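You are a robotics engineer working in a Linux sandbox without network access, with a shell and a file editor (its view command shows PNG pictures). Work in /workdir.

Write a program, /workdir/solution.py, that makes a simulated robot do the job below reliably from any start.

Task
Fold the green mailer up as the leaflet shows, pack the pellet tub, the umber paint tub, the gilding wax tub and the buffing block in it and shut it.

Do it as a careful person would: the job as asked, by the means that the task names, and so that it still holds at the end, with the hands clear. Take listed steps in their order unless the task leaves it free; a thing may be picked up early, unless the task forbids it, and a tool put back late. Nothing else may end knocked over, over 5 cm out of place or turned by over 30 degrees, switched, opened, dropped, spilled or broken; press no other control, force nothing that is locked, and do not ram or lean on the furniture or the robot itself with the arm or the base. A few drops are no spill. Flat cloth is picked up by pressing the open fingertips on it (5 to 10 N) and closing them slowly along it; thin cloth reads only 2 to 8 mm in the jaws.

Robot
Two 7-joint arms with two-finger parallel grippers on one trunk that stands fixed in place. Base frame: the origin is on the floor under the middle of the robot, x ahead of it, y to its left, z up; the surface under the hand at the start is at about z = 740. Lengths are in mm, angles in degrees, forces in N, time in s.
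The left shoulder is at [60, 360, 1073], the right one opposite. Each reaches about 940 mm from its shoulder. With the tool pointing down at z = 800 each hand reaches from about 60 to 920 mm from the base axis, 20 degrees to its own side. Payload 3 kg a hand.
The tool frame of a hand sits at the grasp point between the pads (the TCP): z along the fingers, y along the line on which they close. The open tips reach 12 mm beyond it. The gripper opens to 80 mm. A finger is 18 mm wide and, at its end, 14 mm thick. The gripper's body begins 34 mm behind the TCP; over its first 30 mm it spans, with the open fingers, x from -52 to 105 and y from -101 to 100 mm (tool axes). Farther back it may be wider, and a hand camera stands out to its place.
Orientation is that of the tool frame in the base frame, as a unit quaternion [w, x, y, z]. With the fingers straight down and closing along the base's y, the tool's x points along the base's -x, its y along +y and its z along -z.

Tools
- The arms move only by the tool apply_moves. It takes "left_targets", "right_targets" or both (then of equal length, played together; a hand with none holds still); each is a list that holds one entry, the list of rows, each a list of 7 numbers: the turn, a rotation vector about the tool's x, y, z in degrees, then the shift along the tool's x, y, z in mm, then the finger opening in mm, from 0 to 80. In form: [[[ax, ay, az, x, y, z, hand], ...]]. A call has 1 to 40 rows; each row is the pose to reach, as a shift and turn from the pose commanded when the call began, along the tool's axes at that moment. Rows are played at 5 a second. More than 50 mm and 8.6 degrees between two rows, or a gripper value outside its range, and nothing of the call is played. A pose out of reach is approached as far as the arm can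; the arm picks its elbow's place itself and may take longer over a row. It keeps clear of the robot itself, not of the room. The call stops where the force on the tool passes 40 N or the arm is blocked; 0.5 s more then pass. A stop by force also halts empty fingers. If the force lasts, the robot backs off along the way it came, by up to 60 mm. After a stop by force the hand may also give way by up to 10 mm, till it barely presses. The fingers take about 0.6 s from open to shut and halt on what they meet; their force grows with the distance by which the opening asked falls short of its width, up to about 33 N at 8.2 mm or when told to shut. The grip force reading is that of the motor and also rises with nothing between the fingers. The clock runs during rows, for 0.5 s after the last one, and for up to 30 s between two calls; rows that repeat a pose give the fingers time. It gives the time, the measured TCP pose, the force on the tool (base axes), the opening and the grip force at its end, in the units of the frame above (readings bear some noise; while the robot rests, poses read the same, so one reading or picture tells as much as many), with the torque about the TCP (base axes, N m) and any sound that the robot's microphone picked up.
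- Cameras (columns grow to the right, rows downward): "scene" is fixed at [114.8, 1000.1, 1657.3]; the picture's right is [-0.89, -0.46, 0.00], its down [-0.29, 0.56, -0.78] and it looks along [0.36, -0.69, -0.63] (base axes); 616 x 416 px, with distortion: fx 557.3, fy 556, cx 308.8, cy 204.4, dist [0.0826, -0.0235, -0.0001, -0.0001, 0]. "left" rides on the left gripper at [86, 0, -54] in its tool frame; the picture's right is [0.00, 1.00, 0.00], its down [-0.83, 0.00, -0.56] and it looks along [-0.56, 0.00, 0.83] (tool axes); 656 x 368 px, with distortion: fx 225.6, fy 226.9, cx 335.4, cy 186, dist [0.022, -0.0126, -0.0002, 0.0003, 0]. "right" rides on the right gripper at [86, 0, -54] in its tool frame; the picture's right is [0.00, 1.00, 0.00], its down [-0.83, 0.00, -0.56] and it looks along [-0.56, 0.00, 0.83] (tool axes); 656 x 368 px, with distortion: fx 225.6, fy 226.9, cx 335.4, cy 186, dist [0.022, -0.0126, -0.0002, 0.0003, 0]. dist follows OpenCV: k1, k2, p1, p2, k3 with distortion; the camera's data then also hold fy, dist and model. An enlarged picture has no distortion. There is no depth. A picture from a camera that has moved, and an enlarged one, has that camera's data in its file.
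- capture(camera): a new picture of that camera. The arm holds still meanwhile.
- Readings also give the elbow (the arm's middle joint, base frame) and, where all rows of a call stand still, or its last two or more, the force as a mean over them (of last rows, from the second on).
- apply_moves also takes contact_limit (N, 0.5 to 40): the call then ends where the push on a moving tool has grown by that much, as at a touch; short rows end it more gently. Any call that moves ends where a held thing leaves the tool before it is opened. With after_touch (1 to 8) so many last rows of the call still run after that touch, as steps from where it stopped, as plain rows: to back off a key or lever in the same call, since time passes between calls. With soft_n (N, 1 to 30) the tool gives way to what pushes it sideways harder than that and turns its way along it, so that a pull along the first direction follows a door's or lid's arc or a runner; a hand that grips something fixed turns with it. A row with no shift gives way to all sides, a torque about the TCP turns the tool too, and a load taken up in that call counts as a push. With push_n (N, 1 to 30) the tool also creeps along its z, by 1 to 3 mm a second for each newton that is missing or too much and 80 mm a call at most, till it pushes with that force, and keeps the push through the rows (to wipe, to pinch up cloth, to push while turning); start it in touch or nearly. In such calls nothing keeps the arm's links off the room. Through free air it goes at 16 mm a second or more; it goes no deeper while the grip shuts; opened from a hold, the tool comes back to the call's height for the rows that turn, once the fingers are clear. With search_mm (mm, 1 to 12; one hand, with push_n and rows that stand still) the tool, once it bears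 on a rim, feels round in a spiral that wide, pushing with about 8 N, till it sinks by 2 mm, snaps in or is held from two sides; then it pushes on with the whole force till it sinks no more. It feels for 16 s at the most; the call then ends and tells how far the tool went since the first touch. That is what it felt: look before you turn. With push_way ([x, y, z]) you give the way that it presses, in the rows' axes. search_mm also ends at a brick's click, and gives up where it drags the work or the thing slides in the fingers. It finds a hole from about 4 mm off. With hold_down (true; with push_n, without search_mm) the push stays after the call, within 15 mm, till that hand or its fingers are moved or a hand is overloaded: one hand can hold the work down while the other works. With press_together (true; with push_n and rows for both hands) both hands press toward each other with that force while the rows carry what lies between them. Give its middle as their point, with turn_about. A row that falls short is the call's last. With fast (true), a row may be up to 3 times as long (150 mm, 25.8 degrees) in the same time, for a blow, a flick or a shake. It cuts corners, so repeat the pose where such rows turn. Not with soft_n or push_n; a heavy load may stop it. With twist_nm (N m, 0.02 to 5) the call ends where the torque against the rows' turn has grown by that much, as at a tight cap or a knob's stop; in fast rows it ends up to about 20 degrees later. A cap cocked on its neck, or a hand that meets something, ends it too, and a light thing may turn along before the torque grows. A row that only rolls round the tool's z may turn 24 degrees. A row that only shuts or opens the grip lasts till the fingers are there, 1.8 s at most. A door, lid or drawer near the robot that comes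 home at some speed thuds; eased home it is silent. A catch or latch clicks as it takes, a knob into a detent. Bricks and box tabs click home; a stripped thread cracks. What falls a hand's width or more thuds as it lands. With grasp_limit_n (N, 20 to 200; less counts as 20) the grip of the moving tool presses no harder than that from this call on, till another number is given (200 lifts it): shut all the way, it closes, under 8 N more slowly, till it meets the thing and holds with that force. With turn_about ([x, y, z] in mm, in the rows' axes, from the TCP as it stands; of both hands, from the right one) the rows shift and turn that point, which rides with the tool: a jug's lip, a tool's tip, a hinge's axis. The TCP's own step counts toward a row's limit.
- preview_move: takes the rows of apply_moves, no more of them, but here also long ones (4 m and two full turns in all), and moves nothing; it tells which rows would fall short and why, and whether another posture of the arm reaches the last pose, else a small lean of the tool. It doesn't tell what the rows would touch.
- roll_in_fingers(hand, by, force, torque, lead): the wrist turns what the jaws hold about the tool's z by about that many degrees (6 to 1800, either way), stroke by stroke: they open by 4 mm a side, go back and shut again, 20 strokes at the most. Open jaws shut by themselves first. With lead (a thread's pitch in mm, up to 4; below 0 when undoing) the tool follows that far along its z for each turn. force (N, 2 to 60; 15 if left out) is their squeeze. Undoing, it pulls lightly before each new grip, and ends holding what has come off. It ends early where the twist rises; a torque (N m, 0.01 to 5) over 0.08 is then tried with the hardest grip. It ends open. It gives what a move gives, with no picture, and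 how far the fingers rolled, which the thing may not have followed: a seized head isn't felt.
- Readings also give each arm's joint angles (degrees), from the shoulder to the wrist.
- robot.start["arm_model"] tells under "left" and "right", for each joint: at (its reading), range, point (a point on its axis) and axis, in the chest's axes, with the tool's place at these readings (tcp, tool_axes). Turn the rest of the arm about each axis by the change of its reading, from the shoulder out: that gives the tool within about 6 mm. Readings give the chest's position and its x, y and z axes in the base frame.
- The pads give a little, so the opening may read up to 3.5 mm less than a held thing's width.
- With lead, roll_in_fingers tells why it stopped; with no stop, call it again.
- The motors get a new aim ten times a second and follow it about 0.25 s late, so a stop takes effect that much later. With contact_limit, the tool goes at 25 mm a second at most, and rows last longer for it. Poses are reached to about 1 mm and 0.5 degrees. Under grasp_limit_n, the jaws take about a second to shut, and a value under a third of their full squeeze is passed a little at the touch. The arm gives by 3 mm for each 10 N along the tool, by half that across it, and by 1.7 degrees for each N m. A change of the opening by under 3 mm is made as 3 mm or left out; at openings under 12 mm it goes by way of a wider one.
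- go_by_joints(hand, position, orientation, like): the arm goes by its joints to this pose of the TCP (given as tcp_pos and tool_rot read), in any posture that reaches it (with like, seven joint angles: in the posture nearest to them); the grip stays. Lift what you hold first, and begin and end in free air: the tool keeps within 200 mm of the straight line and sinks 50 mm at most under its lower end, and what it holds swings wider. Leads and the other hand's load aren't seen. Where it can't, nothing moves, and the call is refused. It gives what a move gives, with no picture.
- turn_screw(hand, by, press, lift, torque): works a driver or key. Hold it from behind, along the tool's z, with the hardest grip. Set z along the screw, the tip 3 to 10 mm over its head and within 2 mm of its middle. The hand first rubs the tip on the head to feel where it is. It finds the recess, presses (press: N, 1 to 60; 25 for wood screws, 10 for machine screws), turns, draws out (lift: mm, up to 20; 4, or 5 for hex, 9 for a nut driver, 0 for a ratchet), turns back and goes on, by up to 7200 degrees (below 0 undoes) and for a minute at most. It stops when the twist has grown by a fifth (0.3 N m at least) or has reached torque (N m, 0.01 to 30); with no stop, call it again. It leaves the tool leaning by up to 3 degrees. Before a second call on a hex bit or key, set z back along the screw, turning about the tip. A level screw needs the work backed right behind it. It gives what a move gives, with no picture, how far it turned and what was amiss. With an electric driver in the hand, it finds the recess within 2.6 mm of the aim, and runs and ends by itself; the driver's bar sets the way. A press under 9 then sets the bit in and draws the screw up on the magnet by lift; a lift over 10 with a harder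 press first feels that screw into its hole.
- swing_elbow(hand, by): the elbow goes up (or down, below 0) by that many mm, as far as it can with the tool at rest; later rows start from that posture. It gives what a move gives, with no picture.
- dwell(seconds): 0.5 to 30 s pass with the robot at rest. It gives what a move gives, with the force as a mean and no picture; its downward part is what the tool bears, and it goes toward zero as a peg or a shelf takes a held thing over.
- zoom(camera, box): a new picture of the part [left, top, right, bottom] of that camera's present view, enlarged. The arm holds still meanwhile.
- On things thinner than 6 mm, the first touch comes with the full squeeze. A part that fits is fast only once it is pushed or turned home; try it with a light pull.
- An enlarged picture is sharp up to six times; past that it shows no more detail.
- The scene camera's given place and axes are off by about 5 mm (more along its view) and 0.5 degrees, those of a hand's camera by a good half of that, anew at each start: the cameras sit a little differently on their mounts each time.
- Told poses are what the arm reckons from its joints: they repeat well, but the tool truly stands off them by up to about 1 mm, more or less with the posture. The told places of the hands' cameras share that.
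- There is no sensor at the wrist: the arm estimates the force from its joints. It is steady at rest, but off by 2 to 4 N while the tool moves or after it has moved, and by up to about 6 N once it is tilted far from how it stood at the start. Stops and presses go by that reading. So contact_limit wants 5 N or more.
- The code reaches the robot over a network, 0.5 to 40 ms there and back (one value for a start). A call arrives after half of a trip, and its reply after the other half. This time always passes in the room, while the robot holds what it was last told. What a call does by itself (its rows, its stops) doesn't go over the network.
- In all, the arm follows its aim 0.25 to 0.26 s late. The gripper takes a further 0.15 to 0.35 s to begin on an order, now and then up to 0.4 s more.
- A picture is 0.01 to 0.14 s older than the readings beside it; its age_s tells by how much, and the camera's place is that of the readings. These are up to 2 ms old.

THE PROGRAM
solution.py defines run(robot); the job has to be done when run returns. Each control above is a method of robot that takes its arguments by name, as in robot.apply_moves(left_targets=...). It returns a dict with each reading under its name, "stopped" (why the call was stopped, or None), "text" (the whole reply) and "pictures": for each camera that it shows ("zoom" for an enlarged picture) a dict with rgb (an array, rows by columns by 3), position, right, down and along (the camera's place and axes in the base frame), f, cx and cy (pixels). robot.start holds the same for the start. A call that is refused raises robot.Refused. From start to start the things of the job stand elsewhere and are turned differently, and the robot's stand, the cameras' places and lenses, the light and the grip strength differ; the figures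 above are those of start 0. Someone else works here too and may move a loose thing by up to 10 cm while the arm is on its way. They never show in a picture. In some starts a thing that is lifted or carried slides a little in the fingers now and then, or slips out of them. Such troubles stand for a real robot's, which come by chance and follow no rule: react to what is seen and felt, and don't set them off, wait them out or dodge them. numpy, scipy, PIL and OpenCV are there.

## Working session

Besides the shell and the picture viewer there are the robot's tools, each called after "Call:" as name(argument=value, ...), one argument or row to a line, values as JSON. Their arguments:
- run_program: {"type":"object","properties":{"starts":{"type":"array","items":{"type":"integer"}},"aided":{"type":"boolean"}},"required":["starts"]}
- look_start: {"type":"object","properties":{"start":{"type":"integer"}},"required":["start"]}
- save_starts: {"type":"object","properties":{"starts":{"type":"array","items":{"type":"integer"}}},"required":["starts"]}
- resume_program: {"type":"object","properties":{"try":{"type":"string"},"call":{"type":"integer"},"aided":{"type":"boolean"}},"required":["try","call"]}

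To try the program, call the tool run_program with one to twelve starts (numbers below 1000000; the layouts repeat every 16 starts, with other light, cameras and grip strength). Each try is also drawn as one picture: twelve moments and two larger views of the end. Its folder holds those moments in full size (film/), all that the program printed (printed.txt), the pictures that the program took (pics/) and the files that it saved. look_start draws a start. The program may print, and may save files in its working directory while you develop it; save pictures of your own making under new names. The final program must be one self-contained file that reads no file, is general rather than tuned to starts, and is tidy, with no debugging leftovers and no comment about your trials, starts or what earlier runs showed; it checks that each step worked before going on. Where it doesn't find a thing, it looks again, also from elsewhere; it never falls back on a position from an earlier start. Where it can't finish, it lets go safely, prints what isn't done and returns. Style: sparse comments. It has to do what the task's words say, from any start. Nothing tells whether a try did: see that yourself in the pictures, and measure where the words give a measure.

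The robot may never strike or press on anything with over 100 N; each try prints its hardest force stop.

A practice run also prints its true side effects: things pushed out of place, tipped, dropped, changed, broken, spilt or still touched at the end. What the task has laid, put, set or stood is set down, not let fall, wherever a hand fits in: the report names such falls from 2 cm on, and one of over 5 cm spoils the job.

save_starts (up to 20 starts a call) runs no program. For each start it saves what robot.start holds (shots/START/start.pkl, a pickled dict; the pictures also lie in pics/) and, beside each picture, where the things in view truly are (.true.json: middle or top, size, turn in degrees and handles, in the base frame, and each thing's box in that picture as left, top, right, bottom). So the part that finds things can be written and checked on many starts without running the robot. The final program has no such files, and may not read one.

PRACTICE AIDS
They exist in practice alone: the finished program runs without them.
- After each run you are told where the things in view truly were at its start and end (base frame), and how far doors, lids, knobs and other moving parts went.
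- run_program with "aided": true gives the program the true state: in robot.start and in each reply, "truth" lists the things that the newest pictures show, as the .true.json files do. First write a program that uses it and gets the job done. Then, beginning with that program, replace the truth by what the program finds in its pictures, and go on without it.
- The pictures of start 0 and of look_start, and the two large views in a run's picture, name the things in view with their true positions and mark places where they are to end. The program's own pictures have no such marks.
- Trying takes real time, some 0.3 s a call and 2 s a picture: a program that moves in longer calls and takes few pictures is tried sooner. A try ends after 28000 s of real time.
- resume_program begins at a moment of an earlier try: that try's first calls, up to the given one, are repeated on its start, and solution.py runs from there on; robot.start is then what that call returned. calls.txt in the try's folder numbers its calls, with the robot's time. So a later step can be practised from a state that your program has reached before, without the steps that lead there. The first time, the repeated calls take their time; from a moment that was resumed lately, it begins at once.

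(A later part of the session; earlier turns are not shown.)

```bash
cd /workdir && sed -n 1,520p solution.py
```

```text
"""Folds the green mailer, packs the three tubs and the block in it and shuts it.

Card springs back, so each crease is bent past its angle and held there for some seconds.
Places are given in the mailer's frame: the origin lies on the board under the middle of
the mailer's floor, x points to the lid, y to the left and z up (mm and degrees).
"""
import contextlib
import functools
import re

import cv2
import numpy as np
from scipy.optimize import least_squares
from scipy.spatial.transform import Rotation

LEFT, RIGHT = 1, -1
SIDES = (LEFT, RIGHT)
HAND = {LEFT: 'left', RIGHT: 'right'}
X, Y, Z = np.eye(3)
DOWN = np.diag([-1.0, 1.0, -1.0])

# The end of the fingers in the tool frame: its middle, its camera-side edge, its far edge.
TIP, TOE, HEEL = (0, 0, 12), (9, 0, 12), (-9, 0, 12)


class Snag(Exception):
    """A move was stopped or fell short."""


class Unfinished(Exception):
    """A step could not be done."""


def turn(axis, degrees):
    return cv2.Rodrigues(np.asarray(axis, float) * np.radians(degrees))[0]


def pose(point=(0, 0, 0), rotation=np.eye(3)):
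    result = np.eye(4)
    result[:3, :3], result[:3, 3] = rotation, point
    return result


def flat(x, y, angle, z=0.0):
    return pose((x, y, z), turn(Z, angle))


def heading(frame):
    return np.degrees(np.arctan2(frame[1, 0], frame[0, 0]))


def wrap(angle, period=360):
    return (angle + period / 2) % period - period / 2


def way(angle):
    return np.array([np.cos(np.radians(angle)), np.sin(np.radians(angle))])


def apply(frame, points):
    points = np.asarray(points, float)
    return points @ frame[:3, :points.shape[-1]].T + frame[:3, 3]


def shifted(place, x=0, y=0, z=0):
    return pose((x, y, z)) @ place


def hinge(point, axis, degrees):
    rotation = turn(axis, degrees)
    return pose(point - rotation @ point, rotation)


def grid(xs, ys):
    return np.array([(x, y) for x in xs for y in ys], float)


def rectangle(x0, x1, y0, y1):
    return np.array([(x0, y0), (x1, y0), (x1, y1), (x0, y1)], float)


def room(points, outlines):
    """For each point, its distance from the nearest of the convex outlines; below 0 inside."""
    hulls = [cv2.convexHull(np.float32(outline)[:, :2].copy()) for outline in outlines]
    return np.array([min((-cv2.pointPolygonTest(hull, (float(x), float(y)), True) for hull in hulls), default=999.0)
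                     for x, y in np.asarray(points)[:, :2]])


def at(point, yaw=0, lean=0, tilt=0, part=TIP, side=LEFT):
    """The tool pose that puts `part` of the hand at `point`, mirrored for side=RIGHT.

    At yaw 0 the camera is toward -x. The hand leans toward its camera and tilts toward its y.
    """
    mirror = np.array([1, side, 1])
    rotation = turn(Z, side * yaw) @ DOWN @ turn(Y, -lean) @ turn(X, side * tilt)
    return pose(mirror * point - rotation @ (mirror * part), rotation)


def apart(a, b):
    angle = np.linalg.norm(cv2.Rodrigues(a[:3, :3].T @ b[:3, :3])[0])
    return np.linalg.norm(a[:3, 3] - b[:3, 3]), np.degrees(angle)


def swing_and_yaw(side, place):
    axis = np.cross(-Z, place[:3, 2])
    sine = np.linalg.norm(axis)
    swing = axis / max(sine, 1e-9) * np.arctan2(sine, -place[2, 2])
    x = Rotation.from_rotvec(-swing).apply(place[:3, 0])
    middle = -45 * side
    return np.append(np.degrees(swing[:2]), wrap(np.degrees(np.arctan2(-x[1], -x[0])) - middle) + middle)


def between(side, a, b, share):
    """A pose between two others, turning the way round that the wrist's range allows."""
    sx, sy, yaw = swing_and_yaw(side, a) * (1 - share) + swing_and_yaw(side, b) * share
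    return pose(a[:3, 3] * (1 - share) + b[:3, 3] * share, turn((sx, sy, 0), 1) @ turn(Z, yaw) @ DOWN)


class Arms:
    """Plays paths given in `frame`. A waypoint is a pose or (pose, opening); None keeps the pose."""

    def __init__(self, robot):
        self.robot, self.reply = robot, robot.start
        self.frame = np.eye(4)
        self.sent = {side: self.measured(side) for side in SIDES}
        self.goal = {side: (self.sent[side], min(80.0, self.opening(side))) for side in SIDES}
        self.trail = []
        self.heard = ''

    def measured(self, side):
        w, x, y, z = self.reply[HAND[side] + '_tool_rot']
        return pose(self.reply[HAND[side] + '_tcp_pos'], Rotation.from_quat([x, y, z, w]).as_matrix())

    def place(self, side):
        return np.linalg.inv(self.frame) @ self.measured(side)

    def tip(self, side):
        return apply(self.place(side), TIP)

    def force(self, side):
        return self.frame[:3, :3].T @ self.reply[HAND[side] + '_contact_force']

    def opening(self, side):
        return float(self.reply[HAND[side] + '_grip_width'])

    def reaches(self, side, place):
        """Whether the hand can stand upright at that place and be lifted from there."""
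        return 315 < np.linalg.norm((self.frame @ place)[:2, 3] - (60, 360 * side)) < 778

    def settle(self):
        """In free air: brings the elbows back up and drops what stops have added to the aims."""
        for side in SIDES:
            place = self.goal[side][0]
            if abs(self.reply[HAND[side] + '_joint angles'][2]) > 25:
                x, y, z, w = Rotation.from_matrix(place[:3, :3]).as_quat().tolist()
                swing = -side * np.degrees(np.arctan2(place[1, 3] - 360 * side, place[0, 3] - 60))
                try:
                    self.reply = self.robot.go_by_joints(
                        hand=HAND[side], position=place[:3, 3].tolist(), orientation=[w, x, y, z],
                        like=[float(swing), -20, 0, 135, 0, 65, float(swing) - 90])
                    self.sent[side] = place
                except self.robot.Refused:
                    pass
            if max(apart(self.sent[side], self.measured(side)) / np.array([1.6, 0.9])) > 1:
                self.sent[side] = self.measured(side)

    def dwell(self, seconds):
        self.reply = self.robot.dwell(seconds=seconds)

    def go(self, side, path, step=40, **options):
        return self.play(self.rows({side: path}, step), [side], **options)

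    def both(self, left, right, step=40, **options):
        return self.play(self.rows({LEFT: left, RIGHT: right}, step), SIDES, **options)

    def pair(self, side, own, other, **options):
        return self.both(*((own, other) if side == LEFT else (other, own)), **options)

    def grip(self, side, opening, **options):
        return self.go(side, [(None, opening)] * 3, **options)

    def rows(self, paths, step):
        rows, last = [], dict(self.goal)
        for index in range(max(map(len, paths.values()))):
            aim, count = dict(last), 1
            for side, path in paths.items():
                if index < len(path):
                    place, opening = path[index] if isinstance(path[index], tuple) else (path[index], last[side][1])
                    aim[side] = (last[side][0] if place is None else self.frame @ place, opening)
                marks = [between(side, last[side][0], aim[side][0], k / 6) for k in range(7)]
                length, angle = 6 * np.max([apart(a, b) for a, b in zip(marks, marks[1:])], axis=0)
                count = max(count, int(np.ceil(max(length / step, angle / 8) - 1e-6)))
            for k in range(1, count + 1):
                rows.append({side: (between(side, last[side][0], aim[side][0], k / count), aim[side][1])
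                             for side in SIDES})
            last = aim
        return rows

    def send(self, rows, sides, options):
        targets = {}
        for side in sides:
            inverse, lines = np.linalg.inv(self.sent[side]), []
            for row in rows:
                move = inverse @ row[side][0]
                angles = Rotation.from_matrix(move[:3, :3]).as_rotvec(degrees=True)
                lines.append([float(v) for v in (*angles, *move[:3, 3], row[side][1])])
            targets[HAND[side] + '_targets'] = [lines]
        try:
            self.reply = self.robot.apply_moves(**targets, **options)
        except self.robot.Refused as refusal:
            raise Snag(str(refusal))
        self.heard += ' '.join(re.findall(r'heard:(.*)', self.reply['text']))

    def play(self, rows, sides, slack=8, **options):
        """Returns whether a touch ended the path. A first stop by force is tried again."""
        persist = True
        while rows:
            batch, before = rows[:40], self.goal
            self.send(batch, sides, options)
            why, text = self.reply['stopped'], self.reply['text']
            done = min([len(batch), *map(int, re.findall(r'(?:stopped in|out of reach[^:\n]*:) row (\d+)', text))])
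            self.trail += [before] + batch[:done - 1]
            self.goal = batch[done - 1]
            forced = bool(why) and ('passed its limit' in why or 'blocked' in why)
            for side in SIDES:
                short = HAND[side] + ' hand out of reach' in text and self.lag(side) > 2
                if forced or (side in sides and (why or short)):
                    self.sent[side] = self.measured(side)
                elif side in sides:
                    self.sent[side] = self.goal[side][0]
                if short and self.lag(side) > slack:
                    raise Snag('the %s hand cannot get there' % HAND[side])
            if why and not forced:
                self.goal = {side: (self.sent[side], self.goal[side][1]) for side in SIDES}
                if 'left the tool' in why:
                    self.lose(LEFT if '(left hand)' in why else RIGHT)
                return True
            rows = rows[done:]
            if forced:
                if not persist:
                    raise Snag(why)
                persist, sides = False, SIDES
                rows = self.lead_in(self.goal, 4) + rows
            elif rows:
                rows = self.lead_in(rows[0], 45) + rows[1:]
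        return False

    def carry(self, side, path, **options):
        self.check_hold(side)
        self.go(side, path, **options)
        self.check_hold(side)

    def check_hold(self, side):
        if self.opening(side) < 0.5:
            self.lose(side)

    def lose(self, side):
        """What fell may lie on the way that the hand came, so the hand will not go back along it."""
        self.trail = [{**row, side: self.goal[side]} for row in self.trail
                      if max(apart(row[-side][0], self.goal[-side][0])) > 3]
        raise Snag('it slipped out of the %s hand' % HAND[side])

    def lag(self, side):
        return max(apart(self.measured(side), self.goal[side][0]))

    def lead_in(self, row, step):
        gaps = np.array([apart(self.sent[side], row[side][0]) for side in SIDES])
        count = max(1, int(np.ceil(max(gaps[:, 0].max() / step, gaps[:, 1].max() / 8.2))))
        return [{side: (between(side, self.sent[side], row[side][0], k / count), row[side][1]) for side in SIDES}
                for k in range(1, count + 1)]

    def mark(self):
        """From here on the hands can leave by opening and going up."""
        self.trail = []

    def back_out(self):
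        rows, self.trail = self.trail[::-1], []
        try:
            if rows:
                self.play(self.lead_in(rows[0], 10) + rows[1:], SIDES)
        except Snag:
            pass
        self.goal = {side: (self.sent[side], self.goal[side][1]) for side in SIDES}
        self.both(*[[(None, max(40.0, self.goal[side][1]))] * 4 for side in SIDES])
        self.both(*[[shifted(self.place(side), z=np.clip(240 - self.tip(side)[2], 0, 120))] for side in SIDES])
        self.mark()


THINGS = {'pellet tub': (53, 53, 30), 'umber paint tub': (37, 37, 26), 'gilding wax tub': (37, 37, 22),
          'buffing block': (70, 36, 22)}
TABLE_TOP, BOARD = 740, 9
# With its origin this far behind the table's edge, the blank's front wall overhangs it.
OVERHANG_FROM = 97


def panel(part, side=None):
    return part if side is None else HAND[side] + ' ' + part


def mirrored(half):
    return np.array(half + [(x, -y) for x, y in half[::-1]], float)


def blank_panels():
    """For each panel of the flat blank: its parent, the way it points, the distance of its hinge, its outline."""
    front = mirrored([(-107, 0.1), (-110, 7), (-117, 10), (-117, 95), (-59, 95)])
    tuck = mirrored([(231.4, 82.5), (263, 82.5), (273, 80), (280.3, 72.5), (283, 62.5)])
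    panels = {'floor': (None, X, 0, rectangle(-59, 59, -98, 98)),
              'front wall': ('floor', -X, 59, front),
              'back wall': ('floor', X, 59, rectangle(59, 117, -95, 95)),
              'lid': ('back wall', X, 117, rectangle(117, 231.4, -87, 87)),
              'tuck flap': ('lid', X, 231.4, tuck)}
    ear = np.array([(62, 95), (62, 149), (100, 149), (113, 124), (115, 95)])
    wing = [(118, 87), (124, 105), (142, 120), (167, 135.5), (208, 135.5), (224, 87)]
    for side in SIDES:
        for name, parent, distance, outline in (
                ('front ear', 'front wall', 95, ear * (-1, 1)), ('back ear', 'back wall', 95, ear),
                ('outer wall', 'floor', 98, rectangle(-61, 61, 98, 156.2)),
                ('wall top', panel('outer wall', side), 156.2, rectangle(-61, 61, 156.2, 163)),
                ('inner wall', panel('wall top', side), 163, [(-57, 163), (-54, 219), (54, 219), (57, 163)]),
                ('lid wing', 'lid', 87, wing)):
            panels[panel(name, side)] = (parent, side * Y, distance, np.array(outline, float) * (1, side))
    return panels


def rim_points():
    """Points along the panels' edges: (panel number, point, way along the edge, way out of the panel)."""
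    rim = []
    for number, (*_, outline) in enumerate(PANELS.values()):
        sense = np.sign(cv2.contourArea(np.float32(outline), True))
        for a, b in zip(outline, np.roll(outline, -1, axis=0)):
            length = np.linalg.norm(b - a)
            dx, dy = (b - a) / length
            for along in np.linspace(0, length, int(length / 6) + 2)[1:-1]:
                rim.append((number, (*a + along * np.array([dx, dy]), 1.5), (dx, dy, 0), (sense * dy, -sense * dx, 0)))
    return [np.array(column) for column in zip(*rim)]


PANELS = blank_panels()
RIM = rim_points()
CORNERS = np.array([(x, y, 1.5) for *_, outline in PANELS.values() for x, y in outline])
CORNER_PANEL = np.array([number for number, (*_, outline) in enumerate(PANELS.values()) for _ in outline])
EARS = {-1: 'front ear', 1: 'back ear'}
LOCKED = {'front ear': 89.5, 'back ear': 89.5, 'outer wall': 89.5, 'wall top': 85, 'inner wall': 95}


@functools.lru_cache(4096)
def crease(name, angle):
    _, (x, y, _), distance, _ = PANELS[name]
    return hinge(np.array([x * distance, y * distance, 1.5]), (y, -x, 0), angle)


def panel_poses(state):
    poses = {}
    for name, (parent, *_) in PANELS.items():
        poses[name] = poses[parent] @ crease(name, state[name]) if parent else flat(
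            state['x'], state['y'], state['angle'], state['z'])
    return np.array(list(poses.values()))


def placed(poses, numbers, points):
    return np.einsum('nij,nj->ni', poses[numbers, :3, :3], points) + poses[numbers, :3, 3]


def footprint(name, place):
    length, width, _ = THINGS[name]
    if length == width:
        return apply(place, [way(angle) * width / 2 for angle in range(0, 360, 20)])
    return apply(place, rectangle(-length, length, -width, width) / 2)


def thing_masks(tone):
    """Lists (name, least match to accept, pixels of its colour), for tones taken relative to the board's wood."""
    red, blue, light = np.moveaxis(tone, -1, 0)
    purple = red + blue / 2
    # The white tub has the table's hue. It is brighter, but by less where a shadow falls on it.
    grey = (abs(blue - 0.25) < 0.11) & (abs(red + 0.13) < 0.09)
    lit = np.uint8(np.clip(np.nan_to_num(light + 0.8 * np.clip(blue, 0, 0.25)) * 80 + 170, 0, 255))
    brighter = np.int16(lit) - cv2.medianBlur(lit, 151)
    return [('pellet tub', 0.75, grey & (brighter > 17)),
            *[('pellet tub', 0.88, grey & (brighter > margin)) for margin in (9, 1, -40)],
            ('umber paint tub', 0.72, (purple > 0.055) & (blue < 0.4)),
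            ('gilding wax tub', 0.72, (purple < -0.065) & (blue < -0.14) & (red > -0.03)),
            ('buffing block', 0.72, (blue > 0.48) & (red > 0))]


def centroid(outline):
    moments = cv2.moments(outline)
    return np.array([moments['m10'], moments['m01']]) / moments['m00']


def sample(image, pixels):
    u, v = np.float32(np.moveaxis(pixels, -1, 0))
    return cv2.remap(image, u, v, cv2.INTER_LINEAR, borderValue=(np.nan,) * 4)


def cleaned(mask, *steps):
    mask = np.uint8(mask)
    for operation, size in steps:
        mask = cv2.morphologyEx(mask, operation, cv2.getStructuringElement(cv2.MORPH_ELLIPSE, (size, size)))
    return cv2.findContours(mask, cv2.RETR_EXTERNAL, cv2.CHAIN_APPROX_NONE)[0]


class View:
    """An undistorted picture; what the fingers hide is NaN."""

    def __init__(self, picture, side, hand, opening):
        self.side = side
        self.lens = np.array([[picture['f'], 0, picture['cx']], [0, picture['fy'], picture['cy']], [0, 0, 1]])
        self.told = pose(picture['position'], np.c_[picture['right'], picture['down'], picture['along']])
        self.mount(np.zeros(6))
        rgb = np.float32(picture['rgb'])
        maps = cv2.initUndistortRectifyMap(self.lens, np.array(picture['dist'], float), None, self.lens,
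                                           rgb.shape[1::-1], cv2.CV_32FC1)
        rgb = sample(cv2.GaussianBlur(rgb, (0, 0), 0.7), np.dstack(maps))
        for sign in SIDES:
            finger = [(x, sign * (opening / 2 + y), z) for x in (-16, 18)
                      for y, z in ((-7, 17), (21, 17), (-7, -34), (34, -34))]
            cv2.fillConvexPoly(rgb, cv2.convexHull(np.int32(self.project(apply(hand, finger)))), (np.nan,) * 3)
        red, green, blue = np.moveaxis(np.log(rgb + 4), -1, 0)
        self.tone = np.dstack([red - green, blue - green, green])
        self.greenness = rgb[..., 1] - rgb[..., 0]
        card = (red - green < -0.27) & (blue < green)
        self.green = np.float32(np.where(card, 1, -1) * np.isfinite(green))
        grown = cv2.dilate(self.green, cv2.getStructuringElement(cv2.MORPH_ELLIPSE, (5, 5)))
        self.coarse = cv2.blur(np.where(grown > 0, self.green ** 2, self.green), (3, 3))[::2, ::2].copy()

    def mount(self, error):
        self.camera = self.told @ pose(error[:3], turn(error[3:], 1))
        self.matrix = self.lens @ np.linalg.inv(self.camera)[:3]

    def project(self, points):
        pixels = points @ self.matrix[:, :3].T + self.matrix[:, 3]
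        return pixels[..., :2] / np.maximum(pixels[..., 2:], 10)

    def ground(self, pixel, height):
        ray = self.camera[:3, :3] @ np.linalg.solve(self.lens, [*pixel, 1])
        return (self.camera[:3, 3] + ray * (height - self.camera[2, 3]) / min(ray[2], -0.05))[:2]

    def overlook(self, points):
        """Keeps what is not green within these points from counting against the model."""
        hull = cv2.convexHull(np.int32(self.project(points) / 2))
        mask = cv2.fillConvexPoly(np.zeros(self.coarse.shape, np.uint8), hull, 1)
        self.coarse[(mask > 0) & (self.coarse < 0)] = 0

    def silhouette(self, poses, scale):
        mask = np.zeros(np.int32(np.ceil(np.multiply(self.green.shape, scale))), np.uint8)
        pixels = np.int32(self.project(placed(poses, CORNER_PANEL, CORNERS)) * 16 * scale)
        for polygon in np.split(pixels, np.flatnonzero(np.diff(CORNER_PANEL)) + 1):
            cv2.fillPoly(mask, [polygon], 1, shift=4)
        return mask

    def outline(self, poses, reach):
        """Pairs points of the model's outline with the green edge that lies within `reach` pixels."""
        numbers, points, along, out = RIM
        rays = self.camera[:3, 3] - placed(poses, numbers, points)
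        facing = np.sum(poses[numbers, :3, 2] * rays, axis=1) / np.linalg.norm(rays, axis=1)
        points = points + np.outer(np.sign(facing), 1.5 * Z)
        pixels, ahead, outside = (self.project(placed(poses, numbers, points + step)) for step in (0, along, out))
        normals = (ahead - pixels)[:, ::-1] * (1, -1)
        normals *= (np.sign(np.sum(normals * (outside - pixels), axis=1)) / np.linalg.norm(normals, axis=1))[:, None]

        def beside(image, steps, scale=1):
            return sample(image, scale * (pixels[:, None] + steps[..., None] * normals[:, None]))

        covered = beside(np.float32(self.silhouette(poses, 3)), np.array([-2, 1.3, 2.5, 4]), 3)
        steps = np.arange(-reach, reach + 0.1, 0.5)
        drop = beside(self.greenness, steps - 1) - beside(self.greenness, steps + 1)
        usable = np.isfinite(drop).all(axis=1) & (abs(facing) > 0.15)
        usable &= (covered[:, 0] > 0.5) & (covered[:, 1:].max(axis=1) < 0.5)
        drop = np.nan_to_num(drop)
        peak = np.maximum(drop - 0.6 * drop.max(axis=1, keepdims=True), 0)
        peak *= np.abs(steps - steps[drop.argmax(axis=1), None]) < 2.1
        offsets = peak @ steps / (peak.sum(axis=1) + 1e-6)
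        sides = beside(self.green, offsets[:, None] + (-2, 2.5))
        usable &= (sides[:, 0] > 0) & (sides[:, 1] < 0) & (np.abs(offsets) < reach - 0.8)
        return [column[usable] for column in (numbers, points, normals, pixels + offsets[:, None] * normals)]


class Plan:
    """A top view of a level plane with 2 mm cells."""

    def __init__(self, frame, x0, x1, y0, y1):
        self.frame, self.corner = frame, np.array([x0, y0])
        self.cells = np.stack(np.meshgrid(np.arange(x0, x1, 2.0), np.arange(y0, y1, 2.0), [0.0]), axis=-1)[:, :, 0]

    def read(self, view, image, height=0):
        return sample(image, view.project(apply(self.frame, self.cells + height * Z)))

    def points(self, cells):
        return apply(self.frame, np.reshape(cells, (-1, 2)) * 2 + self.corner)[:, :2]


class Eyes:
    """Keeps track of the mailer's place and folds, the board and the things, all in the base frame."""

    def __init__(self, robot, arms):
        self.robot, self.arms = robot, arms
        self.mounts = {side: np.zeros(6) for side in SIDES}
        self.state = dict.fromkeys([*PANELS, 'x', 'y', 'angle'], 0.0)
        self.state['z'] = TABLE_TOP + BOARD
        self.loose, self.hopes = set(), {}
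        self.lift = 0.0
        self.things, self.clutter, self.wood = {}, [], {}
        self.board = self.board_size = self.bench = None

    def frame(self, x, y, angle):
        return flat(x, y, angle, self.state['z'])

    @property
    def mailer(self):
        return self.frame(self.state['x'], self.state['y'], self.state['angle'])

    def point_of(self, name, point):
        return apply(panel_poses({**self.state, 'x': 0, 'y': 0, 'z': 0, 'angle': 0})[list(PANELS).index(name)], point)

    def view(self, side):
        picture = self.robot.capture(camera=HAND[side])['pictures'][HAND[side]]
        view = View(picture, side, self.arms.measured(side), self.arms.opening(side))
        view.told[2, 3] += self.lift
```

Call:
run_program(
  starts=[102,118,103,109,97,98,108,107,110,101,100,111],
)

```text
start 102: the program ran to its end; ended at 661 s after 323 calls; force stops 0; side effects: none; picture: runs/084_start102/film.png
truly, at the start (base frame, mm): green mailer middle [439.0, -25.0, 750.0], turned -90.0 degrees; pellet tub middle [563.0, 235.0, 764.0], turned -109.0 degrees; green mailer inside top [443.0, -25.0, 752.0], turned -90.0 degrees; umber paint tub middle [391.0, -387.0, 759.0], turned -177.0 degrees; gilding wax tub middle [611.0, -311.0, 760.0], turned -109.0 degrees; buffing block middle [538.0, -353.0, 760.0], turned -58.0 degrees; green mailer left back ear middle [525.0, 96.0, 750.0], turned to 0.0 degrees (shut 90.0, open 0.0); green mailer left lid wing middle [614.0, 84.0, 750.0], turned to 0.0 degrees (shut 90.0, open 0.0); green mailer left outer wall middle [438.0, 103.0, 750.0], turned to 0.0 degrees (shut 90.0, open 0.0); green mailer left wall top middle [438.0, 135.0, 750.0], turned to -0.0 degrees (shut 90.0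, open 0.0); green mailer left inner wall middle [438.0, 167.0, 750.0], turned to -0.0 degrees (shut 90.0, open 0.0); dial thermometer middle [588.0, -555.0, 801.0], turned -90.0 degrees; green mailer back wall middle [527.0, -25.0, 750.0], turned to -0.0 degrees (shut 90.0, open 0.0); green mailer right inner wall middle [439.0, -216.0, 750.0], turned to -0.0 degrees (shut 90.0, open 0.0); green mailer lid middle [613.0, -25.0, 750.0], turned to -0.0 degrees (shut 90.0, open 0.0); packing board middle [530.0, -25.0, 744.0], turned -90.0 degrees
truly, at the end (base frame, mm): green mailer right wall top middle [516.0, -121.0, 809.0], turned to 80.4 degrees (shut 90.0, open 0.0); green mailer left wall top middle [533.0, 69.0, 809.0], turned to 86.3 degrees (shut 90.0, open 0.0); green mailer right lid wing middle [517.0, -111.0, 786.0], turned to 94.9 degrees (shut 90.0, open 0.0); green mailer left lid wing middle [532.0, 59.0, 786.0], turned to 95.4 degrees (shut 90.0, open 0.0); green mailer right outer wall middle [516.0, -124.0, 780.0], turned to 89.6 degrees (shut 90.0, open 0.0); green mailer left outer wall middle [533.0, 72.0, 780.0], turned to 89.5 degrees (shut 90.0, open 0.0); green mailer right inner wall middle [516.0, -117.0, 781.0], turned to 98.8 degrees (shut 90.0, open 0.0); green mailer left inner wall middle [533.0, 65.0, 780.0], turned to 93.0 degrees (shut 90.0, open 0.0); green mailer lid middle [525.0, -26.0, 807.0], turned to 90.4 degrees (shut 90.0, open 0.0); green mailer front wall middle [465.0, -21.0, 779.0], turned to 89.2 degrees (shut 90.0, open 0.0); green mailer tuck flap middle [468.0, -21.0, 780.0], turned to 89.2 degrees (shut 90.0, open 0.0); green mailer back wall middle [583.0, -31.0, 780.0], turned to 91.1 degrees (shut 90.0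, open 0.0); packing board middle [530.0, -25.0, 744.0], turned -90.0 degrees
truly, parts that move: green mailer left back ear turns from 90 (shut) to 0 (open) degrees: 0 at the start, -1.2 to 138.8 on the way, 89.5 at the end; green mailer left lid wing turns from 90 (shut) to 0 (open) degrees: 0 at the start, -1 to 162.7 on the way, 95.4 at the end; green mailer left outer wall turns from 90 (shut) to 0 (open) degrees: 0 at the start, 0 to 90.4 on the way, 89.5 at the end; green mailer left wall top turns from 90 (shut) to 0 (open) degrees: -0 at the start, -0 to 99.3 on the way, 86.3 at the end; green mailer left inner wall turns from 90 (shut) to 0 (open) degrees: -0 at the start, -0 to 108.7 on the way, 93 at the end; green mailer back wall turns from 90 (shut) to 0 (open) degrees: -0 at the start, -0.3 to 91.3 on the way, 91.1 at the end; green mailer right inner wall turns from 90 (shut) to 0 (open) degrees: -0 at the start, -0 to 105.6 on the way, 98.8 at the end; green mailer lid turns from 90 (shut) to 0 (open) degrees: -0 at the start, -3.5 to 90.4 on the way, 90.4 at the end
The mailer is folded, packed and shut.

start 118: the program ran to its end; ended at 662 s after 321 calls; force stops 0; side effects: none; picture: runs/084_start118/film.png
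truly, at the start (base frame, mm): green mailer middle [439.0, -25.0, 750.0], turned -90.0 degrees; pellet tub middle [563.0, 235.0, 764.0], turned -109.0 degrees; green mailer inside top [443.0, -25.0, 752.0], turned -90.0 degrees; umber paint tub middle [391.0, -387.0, 759.0], turned -177.0 degrees; gilding wax tub middle [611.0, -311.0, 760.0], turned -109.0 degrees; buffing block middle [538.0, -353.0, 760.0], turned -58.0 degrees; green mailer left lid wing middle [614.0, 84.0, 750.0], turned to 0.0 degrees (shut 90.0, open 0.0); green mailer left back ear middle [525.0, 96.0, 750.0], turned to 0.0 degrees (shut 90.0, open 0.0); dial thermometer middle [588.0, -555.0, 801.0], turned -90.0 degrees; green mailer left wall top middle [438.0, 135.0, 750.0], turned to -0.0 degrees (shut 90.0, open 0.0); green mailer left outer wall middle [438.0, 103.0, 750.0], turned to 0.0 degrees (shut 90.0, open 0.0); green mailer left inner wall middle [438.0, 167.0, 750.0], turned to -0.0 degrees (shut 90.0, open 0.0); green mailer lid middle [613.0, -25.0, 750.0], turned to -0.0 degrees (shut 90.0, open 0.0); green mailer back wall middle [527.0, -25.0, 750.0], turned to -0.0 degrees (shut 90.0, open 0.0); packing board middle [530.0, -25.0, 744.0], turned -90.0 degrees; green mailer tuck flap middle [696.0, -25.0, 750.0], turned to -0.0 degrees (shut 90.0, open 0.0)
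truly, at the end (base frame, mm): green mailer left wall top middle [520.0, 74.0, 809.0], turned to 85.7 degrees (shut 90.0, open 0.0); green mailer right wall top middle [518.0, -117.0, 809.0], turned to 79.8 degrees (shut 90.0, open 0.0); green mailer left lid wing middle [520.0, 63.0, 785.0], turned to 95.3 degrees (shut 90.0, open 0.0); green mailer right lid wing middle [518.0, -107.0, 785.0], turned to 94.8 degrees (shut 90.0, open 0.0); green mailer left outer wall middle [520.0, 77.0, 780.0], turned to 89.5 degrees (shut 90.0, open 0.0); green mailer right outer wall middle [518.0, -120.0, 780.0], turned to 89.6 degrees (shut 90.0, open 0.0); green mailer right inner wall middle [518.0, -113.0, 781.0], turned to 99.4 degrees (shut 90.0, open 0.0); green mailer left inner wall middle [520.0, 70.0, 781.0], turned to 93.6 degrees (shut 90.0, open 0.0); green mailer lid middle [519.0, -22.0, 806.0], turned to 91.1 degrees (shut 90.0, open 0.0); green mailer front wall middle [460.0, -21.0, 779.0], turned to 89.2 degrees (shut 90.0, open 0.0); green mailer tuck flap middle [463.0, -21.0, 778.0], turned to 88.5 degrees (shut 90.0, open 0.0); green mailer back wall middle [577.0, -22.0, 780.0], turned to 91.2 degrees (shut 90.0, open 0.0); packing board middle [530.0, -25.0, 744.0], turned -90.0 degrees
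truly, parts that move: green mailer left lid wing turns from 90 (shut) to 0 (open) degrees: 0 at the start, 0 to 162.1 on the way, 95.3 at the end; green mailer left back ear turns from 90 (shut) to 0 (open) degrees: 0 at the start, -1.2 to 140.7 on the way, 89.5 at the end; green mailer left wall top turns from 90 (shut) to 0 (open) degrees: -0 at the start, -0 to 99.4 on the way, 85.7 at the end; green mailer left outer wall turns from 90 (shut) to 0 (open) degrees: 0 at the start, 0 to 90.4 on the way, 89.5 at the end; green mailer left inner wall turns from 90 (shut) to 0 (open) degrees: -0 at the start, -0.1 to 107.1 on the way, 93.6 at the end; green mailer lid turns from 90 (shut) to 0 (open) degrees: -0 at the start, -3.6 to 91.1 on the way, 91.1 at the end; green mailer back wall turns from 90 (shut) to 0 (open) degrees: -0 at the start, -0.3 to 91.3 on the way, 91.2 at the end; green mailer tuck flap turns from 90 (shut) to 0 (open) degrees: -0 at the start, -0.8 to 115.2 on the way, 88.5 at the end
The mailer is folded, packed and shut.

start 103: the program ran to its end; ended at 710 s after 357 calls; force stops 1, the hardest at 40 N; side effects: none; picture: runs/084_start103/film.png
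truly, at the start (base frame, mm): green mailer middle [513.0, 140.0, 750.0], turned -91.0 degrees; pellet tub middle [639.0, 423.0, 764.0], turned -138.0 degrees; green mailer inside top [517.0, 140.0, 752.0], turned -91.0 degrees; umber paint tub middle [620.0, -239.0, 758.0], turned -57.0 degrees; gilding wax tub middle [525.0, -160.0, 760.0], turned 175.0 degrees; buffing block middle [660.0, -86.0, 760.0], turned -131.0 degrees; green mailer right inner wall middle [510.0, -52.0, 750.0], turned to -0.0 degrees (shut 90.0, open 0.0); green mailer left wall top middle [515.0, 300.0, 750.0], turned to -0.0 degrees (shut 90.0, open 0.0); green mailer left outer wall middle [515.0, 268.0, 750.0], turned to 0.0 degrees (shut 90.0, open 0.0); green mailer right wall top middle [510.0, -20.0, 750.0], turned to -0.0 degrees (shut 90.0, open 0.0); green mailer left inner wall middle [516.0, 332.0, 750.0], turned to -0.0 degrees (shut 90.0, open 0.0); green mailer left back ear middle [601.0, 260.0, 750.0], turned to 0.0 degrees (shut 90.0, open 0.0); green mailer right back ear middle [598.0, 18.0, 750.0], turned to 0.0 degrees (shut 90.0, open 0.0); green mailer right outer wall middle [511.0, 13.0, 750.0], turned to 0.0 degrees (shut 90.0, open 0.0); green mailer left front ear middle [428.0, 262.0, 750.0], turned to -0.0 degrees (shut 90.0, open 0.0); dial thermometer middle [688.0, -405.0, 801.0], turned -90.0 degrees
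truly, at the end (base frame, mm): green mailer right wall top middle [518.0, 7.0, 809.0], turned to 80.0 degrees (shut 90.0, open 0.0); green mailer left wall top middle [532.0, 197.0, 809.0], turned to 90.0 degrees (shut 90.0, open 0.0); green mailer right lid wing middle [518.0, 17.0, 785.0], turned to 94.6 degrees (shut 90.0, open 0.0); green mailer left lid wing middle [531.0, 186.0, 785.0], turned to 95.7 degrees (shut 90.0, open 0.0); green mailer right outer wall middle [517.0, 3.0, 780.0], turned to 89.6 degrees (shut 90.0, open 0.0); green mailer right inner wall middle [518.0, 10.0, 781.0], turned to 99.2 degrees (shut 90.0, open 0.0); green mailer left outer wall middle [532.0, 200.0, 780.0], turned to 89.5 degrees (shut 90.0, open 0.0); green mailer left inner wall middle [531.0, 193.0, 780.0], turned to 89.3 degrees (shut 90.0, open 0.0); green mailer lid middle [525.0, 102.0, 807.0], turned to 90.8 degrees (shut 90.0, open 0.0); green mailer front wall middle [465.0, 106.0, 779.0], turned to 89.3 degrees (shut 90.0, open 0.0); green mailer tuck flap middle [468.0, 106.0, 779.0], turned to 88.8 degrees (shut 90.0, open 0.0); green mailer back wall middle [583.0, 97.0, 780.0], turned to 91.1 degrees (shut 90.0, open 0.0); packing board middle [637.0, 123.0, 744.0], turned -91.0 degrees
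truly, parts that move: green mailer right inner wall turns from 90 (shut) to 0 (open) degrees: -0 at the start, -0 to 110.6 on the way, 99.2 at the end; green mailer left wall top turns from 90 (shut) to 0 (open) degrees: -0 at the start, -0 to 99.1 on the way, 90 at the end; green mailer left outer wall turns from 90 (shut) to 0 (open) degrees: 0 at the start, -0.1 to 90.4 on the way, 89.5 at the end; green mailer right wall top turns from 90 (shut) to 0 (open) degrees: -0 at the start, -0.1 to 99.3 on the way, 80 at the end; green mailer left inner wall turns from 90 (shut) to 0 (open) degrees: -0 at the start, -0 to 107.3 on the way, 89.3 at the end; green mailer left back ear turns from 90 (shut) to 0 (open) degrees: 0 at the start, -1.3 to 138.8 on the way, 89.5 at the end; green mailer right back ear turns from 90 (shut) to 0 (open) degrees: 0 at the start, -2.4 to 136.5 on the way, 89.5 at the end; green mailer right outer wall turns from 90 (shut) to 0 (open) degrees: 0 at the start, 0 to 90.4 on the way, 89.6 at the end
packing the umber paint tub: the umber paint tub is not between the fingers
The mailer is folded, packed and shut.

start 109: the program ran to its end; ended at 686 s after 320 calls; force stops 0; side effects: none; picture: runs/084_start109/film.png
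truly, at the start (base frame, mm): green mailer middle [548.0, 7.0, 750.0], turned 20.0 degrees; pellet tub middle [591.0, 383.0, 764.0], turned 50.0 degrees; green mailer inside top [547.0, 11.0, 752.0], turned 20.0 degrees; umber paint tub middle [357.0, -172.0, 762.0], turned -117.0 degrees; gilding wax tub middle [475.0, -308.0, 757.0], turned -176.0 degrees; buffing block middle [575.0, -260.0, 760.0], turned 99.0 degrees; green mailer right lid wing middle [589.0, 209.0, 750.0], turned to 0.0 degrees (shut 90.0, open 0.0); green mailer lid middle [488.0, 171.0, 750.0], turned to -0.0 degrees (shut 90.0, open 0.0); green mailer tuck flap middle [460.0, 248.0, 750.0], turned to -0.0 degrees (shut 90.0, open 0.0); green mailer back wall middle [518.0, 90.0, 750.0], turned to -0.0 degrees (shut 90.0, open 0.0); green mailer right back ear middle [632.0, 130.0, 750.0], turned to 0.0 degrees (shut 90.0, open 0.0); green mailer left lid wing middle [386.0, 135.0, 750.0], turned to 0.0 degrees (shut 90.0, open 0.0); packing board middle [548.0, 51.0, 744.0], turned -90.0 degrees; dial thermometer middle [588.0, -505.0, 801.0], turned -90.0 degrees; green mailer left back ear middle [405.0, 47.0, 750.0], turned to 0.0 degrees (shut 90.0, open 0.0); green mailer right outer wall middle [668.0, 51.0, 750.0], turned to 0.0 degrees (shut 90.0, open 0.0)
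truly, at the end (base frame, mm): green mailer left wall top middle [528.0, 147.0, 809.0], turned to 86.9 degrees (shut 90.0, open 0.0); green mailer right wall top middle [520.0, -43.0, 809.0], turned to 81.0 degrees (shut 90.0, open 0.0); green mailer left lid wing middle [527.0, 137.0, 785.0], turned to 95.2 degrees (shut 90.0, open 0.0); green mailer right lid wing middle [521.0, -33.0, 785.0], turned to 95.0 degrees (shut 90.0, open 0.0); green mailer left outer wall middle [528.0, 150.0, 780.0], turned to 89.5 degrees (shut 90.0, open 0.0); green mailer right outer wall middle [520.0, -46.0, 780.0], turned to 89.6 degrees (shut 90.0, open 0.0); green mailer left inner wall middle [528.0, 143.0, 780.0], turned to 92.4 degrees (shut 90.0, open 0.0); green mailer right inner wall middle [521.0, -39.0, 781.0], turned to 98.2 degrees (shut 90.0, open 0.0); green mailer lid middle [524.0, 52.0, 806.0], turned to 91.1 degrees (shut 90.0, open 0.0); green mailer front wall middle [465.0, 54.0, 779.0], turned to 89.3 degrees (shut 90.0, open 0.0); green mailer back wall middle [582.0, 50.0, 780.0], turned to 91.2 degrees (shut 90.0, open 0.0); packing board middle [548.0, 51.0, 744.0], turned -90.0 degrees
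truly, parts that move: green mailer right lid wing turns from 90 (shut) to 0 (open) degrees: 0 at the start, 0 to 161.6 on the way, 95 at the end; green mailer lid turns from 90 (shut) to 0 (open) degrees: -0 at the start, -3.5 to 91.1 on the way, 91.1 at the end; green mailer tuck flap turns from 90 (shut) to 0 (open) degrees: -0 at the start, -0.7 to 116.8 on the way, 88.4 at the end; green mailer back wall turns from 90 (shut) to 0 (open) degrees: -0 at the start, -0.3 to 91.3 on the way, 91.2 at the end; green mailer right back ear turns from 90 (shut) to 0 (open) degrees: 0 at the start, -2.4 to 134.2 on the way, 89.5 at the end; green mailer left lid wing turns from 90 (shut) to 0 (open) degrees: 0 at the start, 0 to 161.7 on the way, 95.2 at the end; green mailer left back ear turns from 90 (shut) to 0 (open) degrees: 0 at the start, -1.3 to 140 on the way, 89.5 at the end; green mailer right outer wall turns from 90 (shut) to 0 (open) degrees: 0 at the start, -0.2 to 90.4 on the way, 89.6 at the end
The mailer is folded, packed and shut.

start 97: the program ran to its end; ended at 664 s after 327 calls; force stops 0; side effects: none; picture: runs/084_start97/film.png
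truly, at the start (base frame, mm): green mailer middle [489.0, 193.0, 750.0], turned -91.0 degrees; pellet tub middle [633.0, 460.0, 764.0], turned -80.0 degrees; green mailer inside top [493.0, 192.0, 752.0], turned -91.0 degrees; umber paint tub middle [396.0, -13.0, 762.0], turned -24.0 degrees; gilding wax tub middle [609.0, -58.0, 760.0], turned 69.0 degrees; buffing block middle [613.0, -133.0, 760.0], turned -60.0 degrees; green mailer left inner wall middle [491.0, 384.0, 750.0], turned to -0.0 degrees (shut 90.0, open 0.0); green mailer left wall top middle [491.0, 352.0, 750.0], turned to -0.0 degrees (shut 90.0, open 0.0); green mailer left outer wall middle [490.0, 320.0, 750.0], turned to 0.0 degrees (shut 90.0, open 0.0); green mailer left back ear middle [577.0, 312.0, 750.0], turned to 0.0 degrees (shut 90.0, open 0.0); dial thermometer middle [638.0, -355.0, 801.0], turned -90.0 degrees; green mailer left front ear middle [404.0, 315.0, 750.0], turned to -0.0 degrees (shut 90.0, open 0.0); green mailer left lid wing middle [666.0, 298.0, 750.0], turned to 0.0 degrees (shut 90.0, open 0.0); green mailer back wall middle [577.0, 191.0, 750.0], turned to -0.0 degrees (shut 90.0, open 0.0); packing board middle [580.0, 191.0, 744.0], turned -91.0 degrees; green mailer front wall middle [401.0, 194.0, 750.0], turned to 0.0 degrees (shut 90.0, open 0.0)
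truly, at the end (base frame, mm): green mailer right wall top middle [518.0, 3.0, 809.0], turned to 80.7 degrees (shut 90.0, open 0.0); green mailer left wall top middle [525.0, 193.0, 809.0], turned to 83.6 degrees (shut 90.0, open 0.0); green mailer right lid wing middle [519.0, 14.0, 785.0], turned to 95.8 degrees (shut 90.0, open 0.0); green mailer right outer wall middle [518.0, 0.0, 780.0], turned to 89.6 degrees (shut 90.0, open 0.0); green mailer right inner wall middle [518.0, 7.0, 781.0], turned to 98.5 degrees (shut 90.0, open 0.0); green mailer left lid wing middle [525.0, 184.0, 785.0], turned to 94.7 degrees (shut 90.0, open 0.0); green mailer left outer wall middle [525.0, 197.0, 780.0], turned to 89.6 degrees (shut 90.0, open 0.0); green mailer left inner wall middle [525.0, 190.0, 781.0], turned to 95.7 degrees (shut 90.0, open 0.0); green mailer lid middle [522.0, 98.0, 807.0], turned to 90.9 degrees (shut 90.0, open 0.0); green mailer front wall middle [462.0, 100.0, 779.0], turned to 89.2 degrees (shut 90.0, open 0.0); green mailer tuck flap middle [465.0, 100.0, 779.0], turned to 88.7 degrees (shut 90.0, open 0.0); green mailer back wall middle [580.0, 96.0, 780.0], turned to 91.1 degrees (shut 90.0, open 0.0); packing board middle [580.0, 191.0, 744.0], turned -91.0 degrees; dial thermometer middle [638.0, -355.0, 801.0], turned -90.0 degrees
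truly, parts that move: green mailer left inner wall turns from 90 (shut) to 0 (open) degrees: -0 at the start, -0 to 107.8 on the way, 95.7 at the end; green mailer left wall top turns from 90 (shut) to 0 (open) degrees: -0 at the start, -0 to 99.1 on the way, 83.6 at the end; green mailer left outer wall turns from 90 (shut) to 0 (open) degrees: 0 at the start, 0 to 90.4 on the way, 89.6 at the end; green mailer left back ear turns from 90 (shut) to 0 (open) degrees: 0 at the start, -1.2 to 140.9 on the way, 89.5 at the end; green mailer left front ear turns from 90 (shut) to 0 (open) degrees: -0 at the start, -0 to 139 on the way, 89.5 at the end; green mailer left lid wing turns from 90 (shut) to 0 (open) degrees: 0 at the start, 0 to 161.5 on the way, 94.7 at the end; green mailer back wall turns from 90 (shut) to 0 (open) degrees: -0 at the start, -0.3 to 91.3 on the way, 91.1 at the end; green mailer front wall turns from 90 (shut) to 0 (open) degrees: 0 at the start, 0 to 127.1 on the way, 89.2 at the end
The mailer is folded, packed and shut.

start 98: the program ran to its end; ended at 652 s after 310 calls; force stops 0; side effects: none; picture: runs/084_start98/film.png
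truly, at the start (base frame, mm): green mailer middle [488.0, 25.0, 750.0], turned -90.0 degrees; pellet tub middle [606.0, 318.0, 764.0], turned 142.0 degrees; green mailer inside top [492.0, 25.0, 752.0], turned -90.0 degrees; umber paint tub middle [612.0, -305.0, 762.0], turned 128.0 degrees; gilding wax tub middle [678.0, -233.0, 760.0], turned -76.0 degrees; buffing block middle [590.0, -212.0, 760.0], turned 51.0 degrees; green mailer left back ear middle [575.0, 146.0, 750.0], turned to 0.0 degrees (shut 90.0, open 0.0); green mailer right inner wall middle [489.0, -166.0, 750.0], turned to -0.0 degrees (shut 90.0, open 0.0); green mailer left inner wall middle [488.0, 217.0, 750.0], turned to -0.0 degrees (shut 90.0, open 0.0); green mailer left wall top middle [488.0, 185.0, 750.0], turned to -0.0 degrees (shut 90.0, open 0.0); green mailer left lid wing middle [664.0, 134.0, 750.0], turned to 0.0 degrees (shut 90.0, open 0.0); green mailer right wall top middle [489.0, -135.0, 750.0], turned to -0.0 degrees (shut 90.0, open 0.0); green mailer left outer wall middle [488.0, 153.0, 750.0], turned to 0.0 degrees (shut 90.0, open 0.0); green mailer right outer wall middle [489.0, -102.0, 750.0], turned to 0.0 degrees (shut 90.0, open 0.0); green mailer right front ear middle [402.0, -96.0, 750.0], turned to -0.0 degrees (shut 90.0, open 0.0); green mailer right back ear middle [575.0, -96.0, 750.0], turned to 0.0 degrees (shut 90.0, open 0.0)
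truly, at the end (base frame, mm): green mailer right wall top middle [521.0, -73.0, 809.0], turned to 79.7 degrees (shut 90.0, open 0.0); green mailer left wall top middle [537.0, 116.0, 809.0], turned to 81.3 degrees (shut 90.0, open 0.0); green mailer right lid wing middle [522.0, -64.0, 786.0], turned to 94.3 degrees (shut 90.0, open 0.0); green mailer left lid wing middle [536.0, 106.0, 786.0], turned to 95.2 degrees (shut 90.0, open 0.0); green mailer right outer wall middle [521.0, -77.0, 780.0], turned to 89.6 degrees (shut 90.0, open 0.0); green mailer right inner wall middle [521.0, -70.0, 781.0], turned to 99.5 degrees (shut 90.0, open 0.0); green mailer left outer wall middle [537.0, 120.0, 780.0], turned to 89.6 degrees (shut 90.0, open 0.0); green mailer left inner wall middle [537.0, 112.0, 781.0], turned to 97.9 degrees (shut 90.0, open 0.0); green mailer lid middle [530.0, 21.0, 807.0], turned to 90.6 degrees (shut 90.0, open 0.0); green mailer front wall middle [470.0, 26.0, 779.0], turned to 89.3 degrees (shut 90.0, open 0.0); green mailer tuck flap middle [473.0, 26.0, 780.0], turned to 89.0 degrees (shut 90.0, open 0.0); green mailer back wall middle [587.0, 16.0, 780.0], turned to 91.1 degrees (shut 90.0, open 0.0); packing board middle [580.0, 25.0, 744.0], turned -90.0 degrees
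truly, parts that move: green mailer left back ear turns from 90 (shut) to 0 (open) degrees: 0 at the start, -1.2 to 140 on the way, 89.5 at the end; green mailer right inner wall turns from 90 (shut) to 0 (open) degrees: -0 at the start, -0 to 110.1 on the way, 99.5 at the end; green mailer left inner wall turns from 90 (shut) to 0 (open) degrees: -0 at the start, -0 to 109.4 on the way, 97.9 at the end; green mailer left wall top turns from 90 (shut) to 0 (open) degrees: -0 at the start, -0 to 99.3 on the way, 81.3 at the end; green mailer left lid wing turns from 90 (shut) to 0 (open) degrees: 0 at the start, 0 to 162.2 on the way, 95.2 at the end; green mailer right wall top turns from 90 (shut) to 0 (open) degrees: -0 at the start, -0.2 to 99.1 on the way, 79.7 at the end; green mailer left outer wall turns from 90 (shut) to 0 (open) degrees: 0 at the start, -0.1 to 90.4 on the way, 89.6 at the end; green mailer right outer wall turns from 90 (shut) to 0 (open) degrees: 0 at the start, -0.2 to 90.4 on the way, 89.6 at the end
The mailer is folded, packed and shut.

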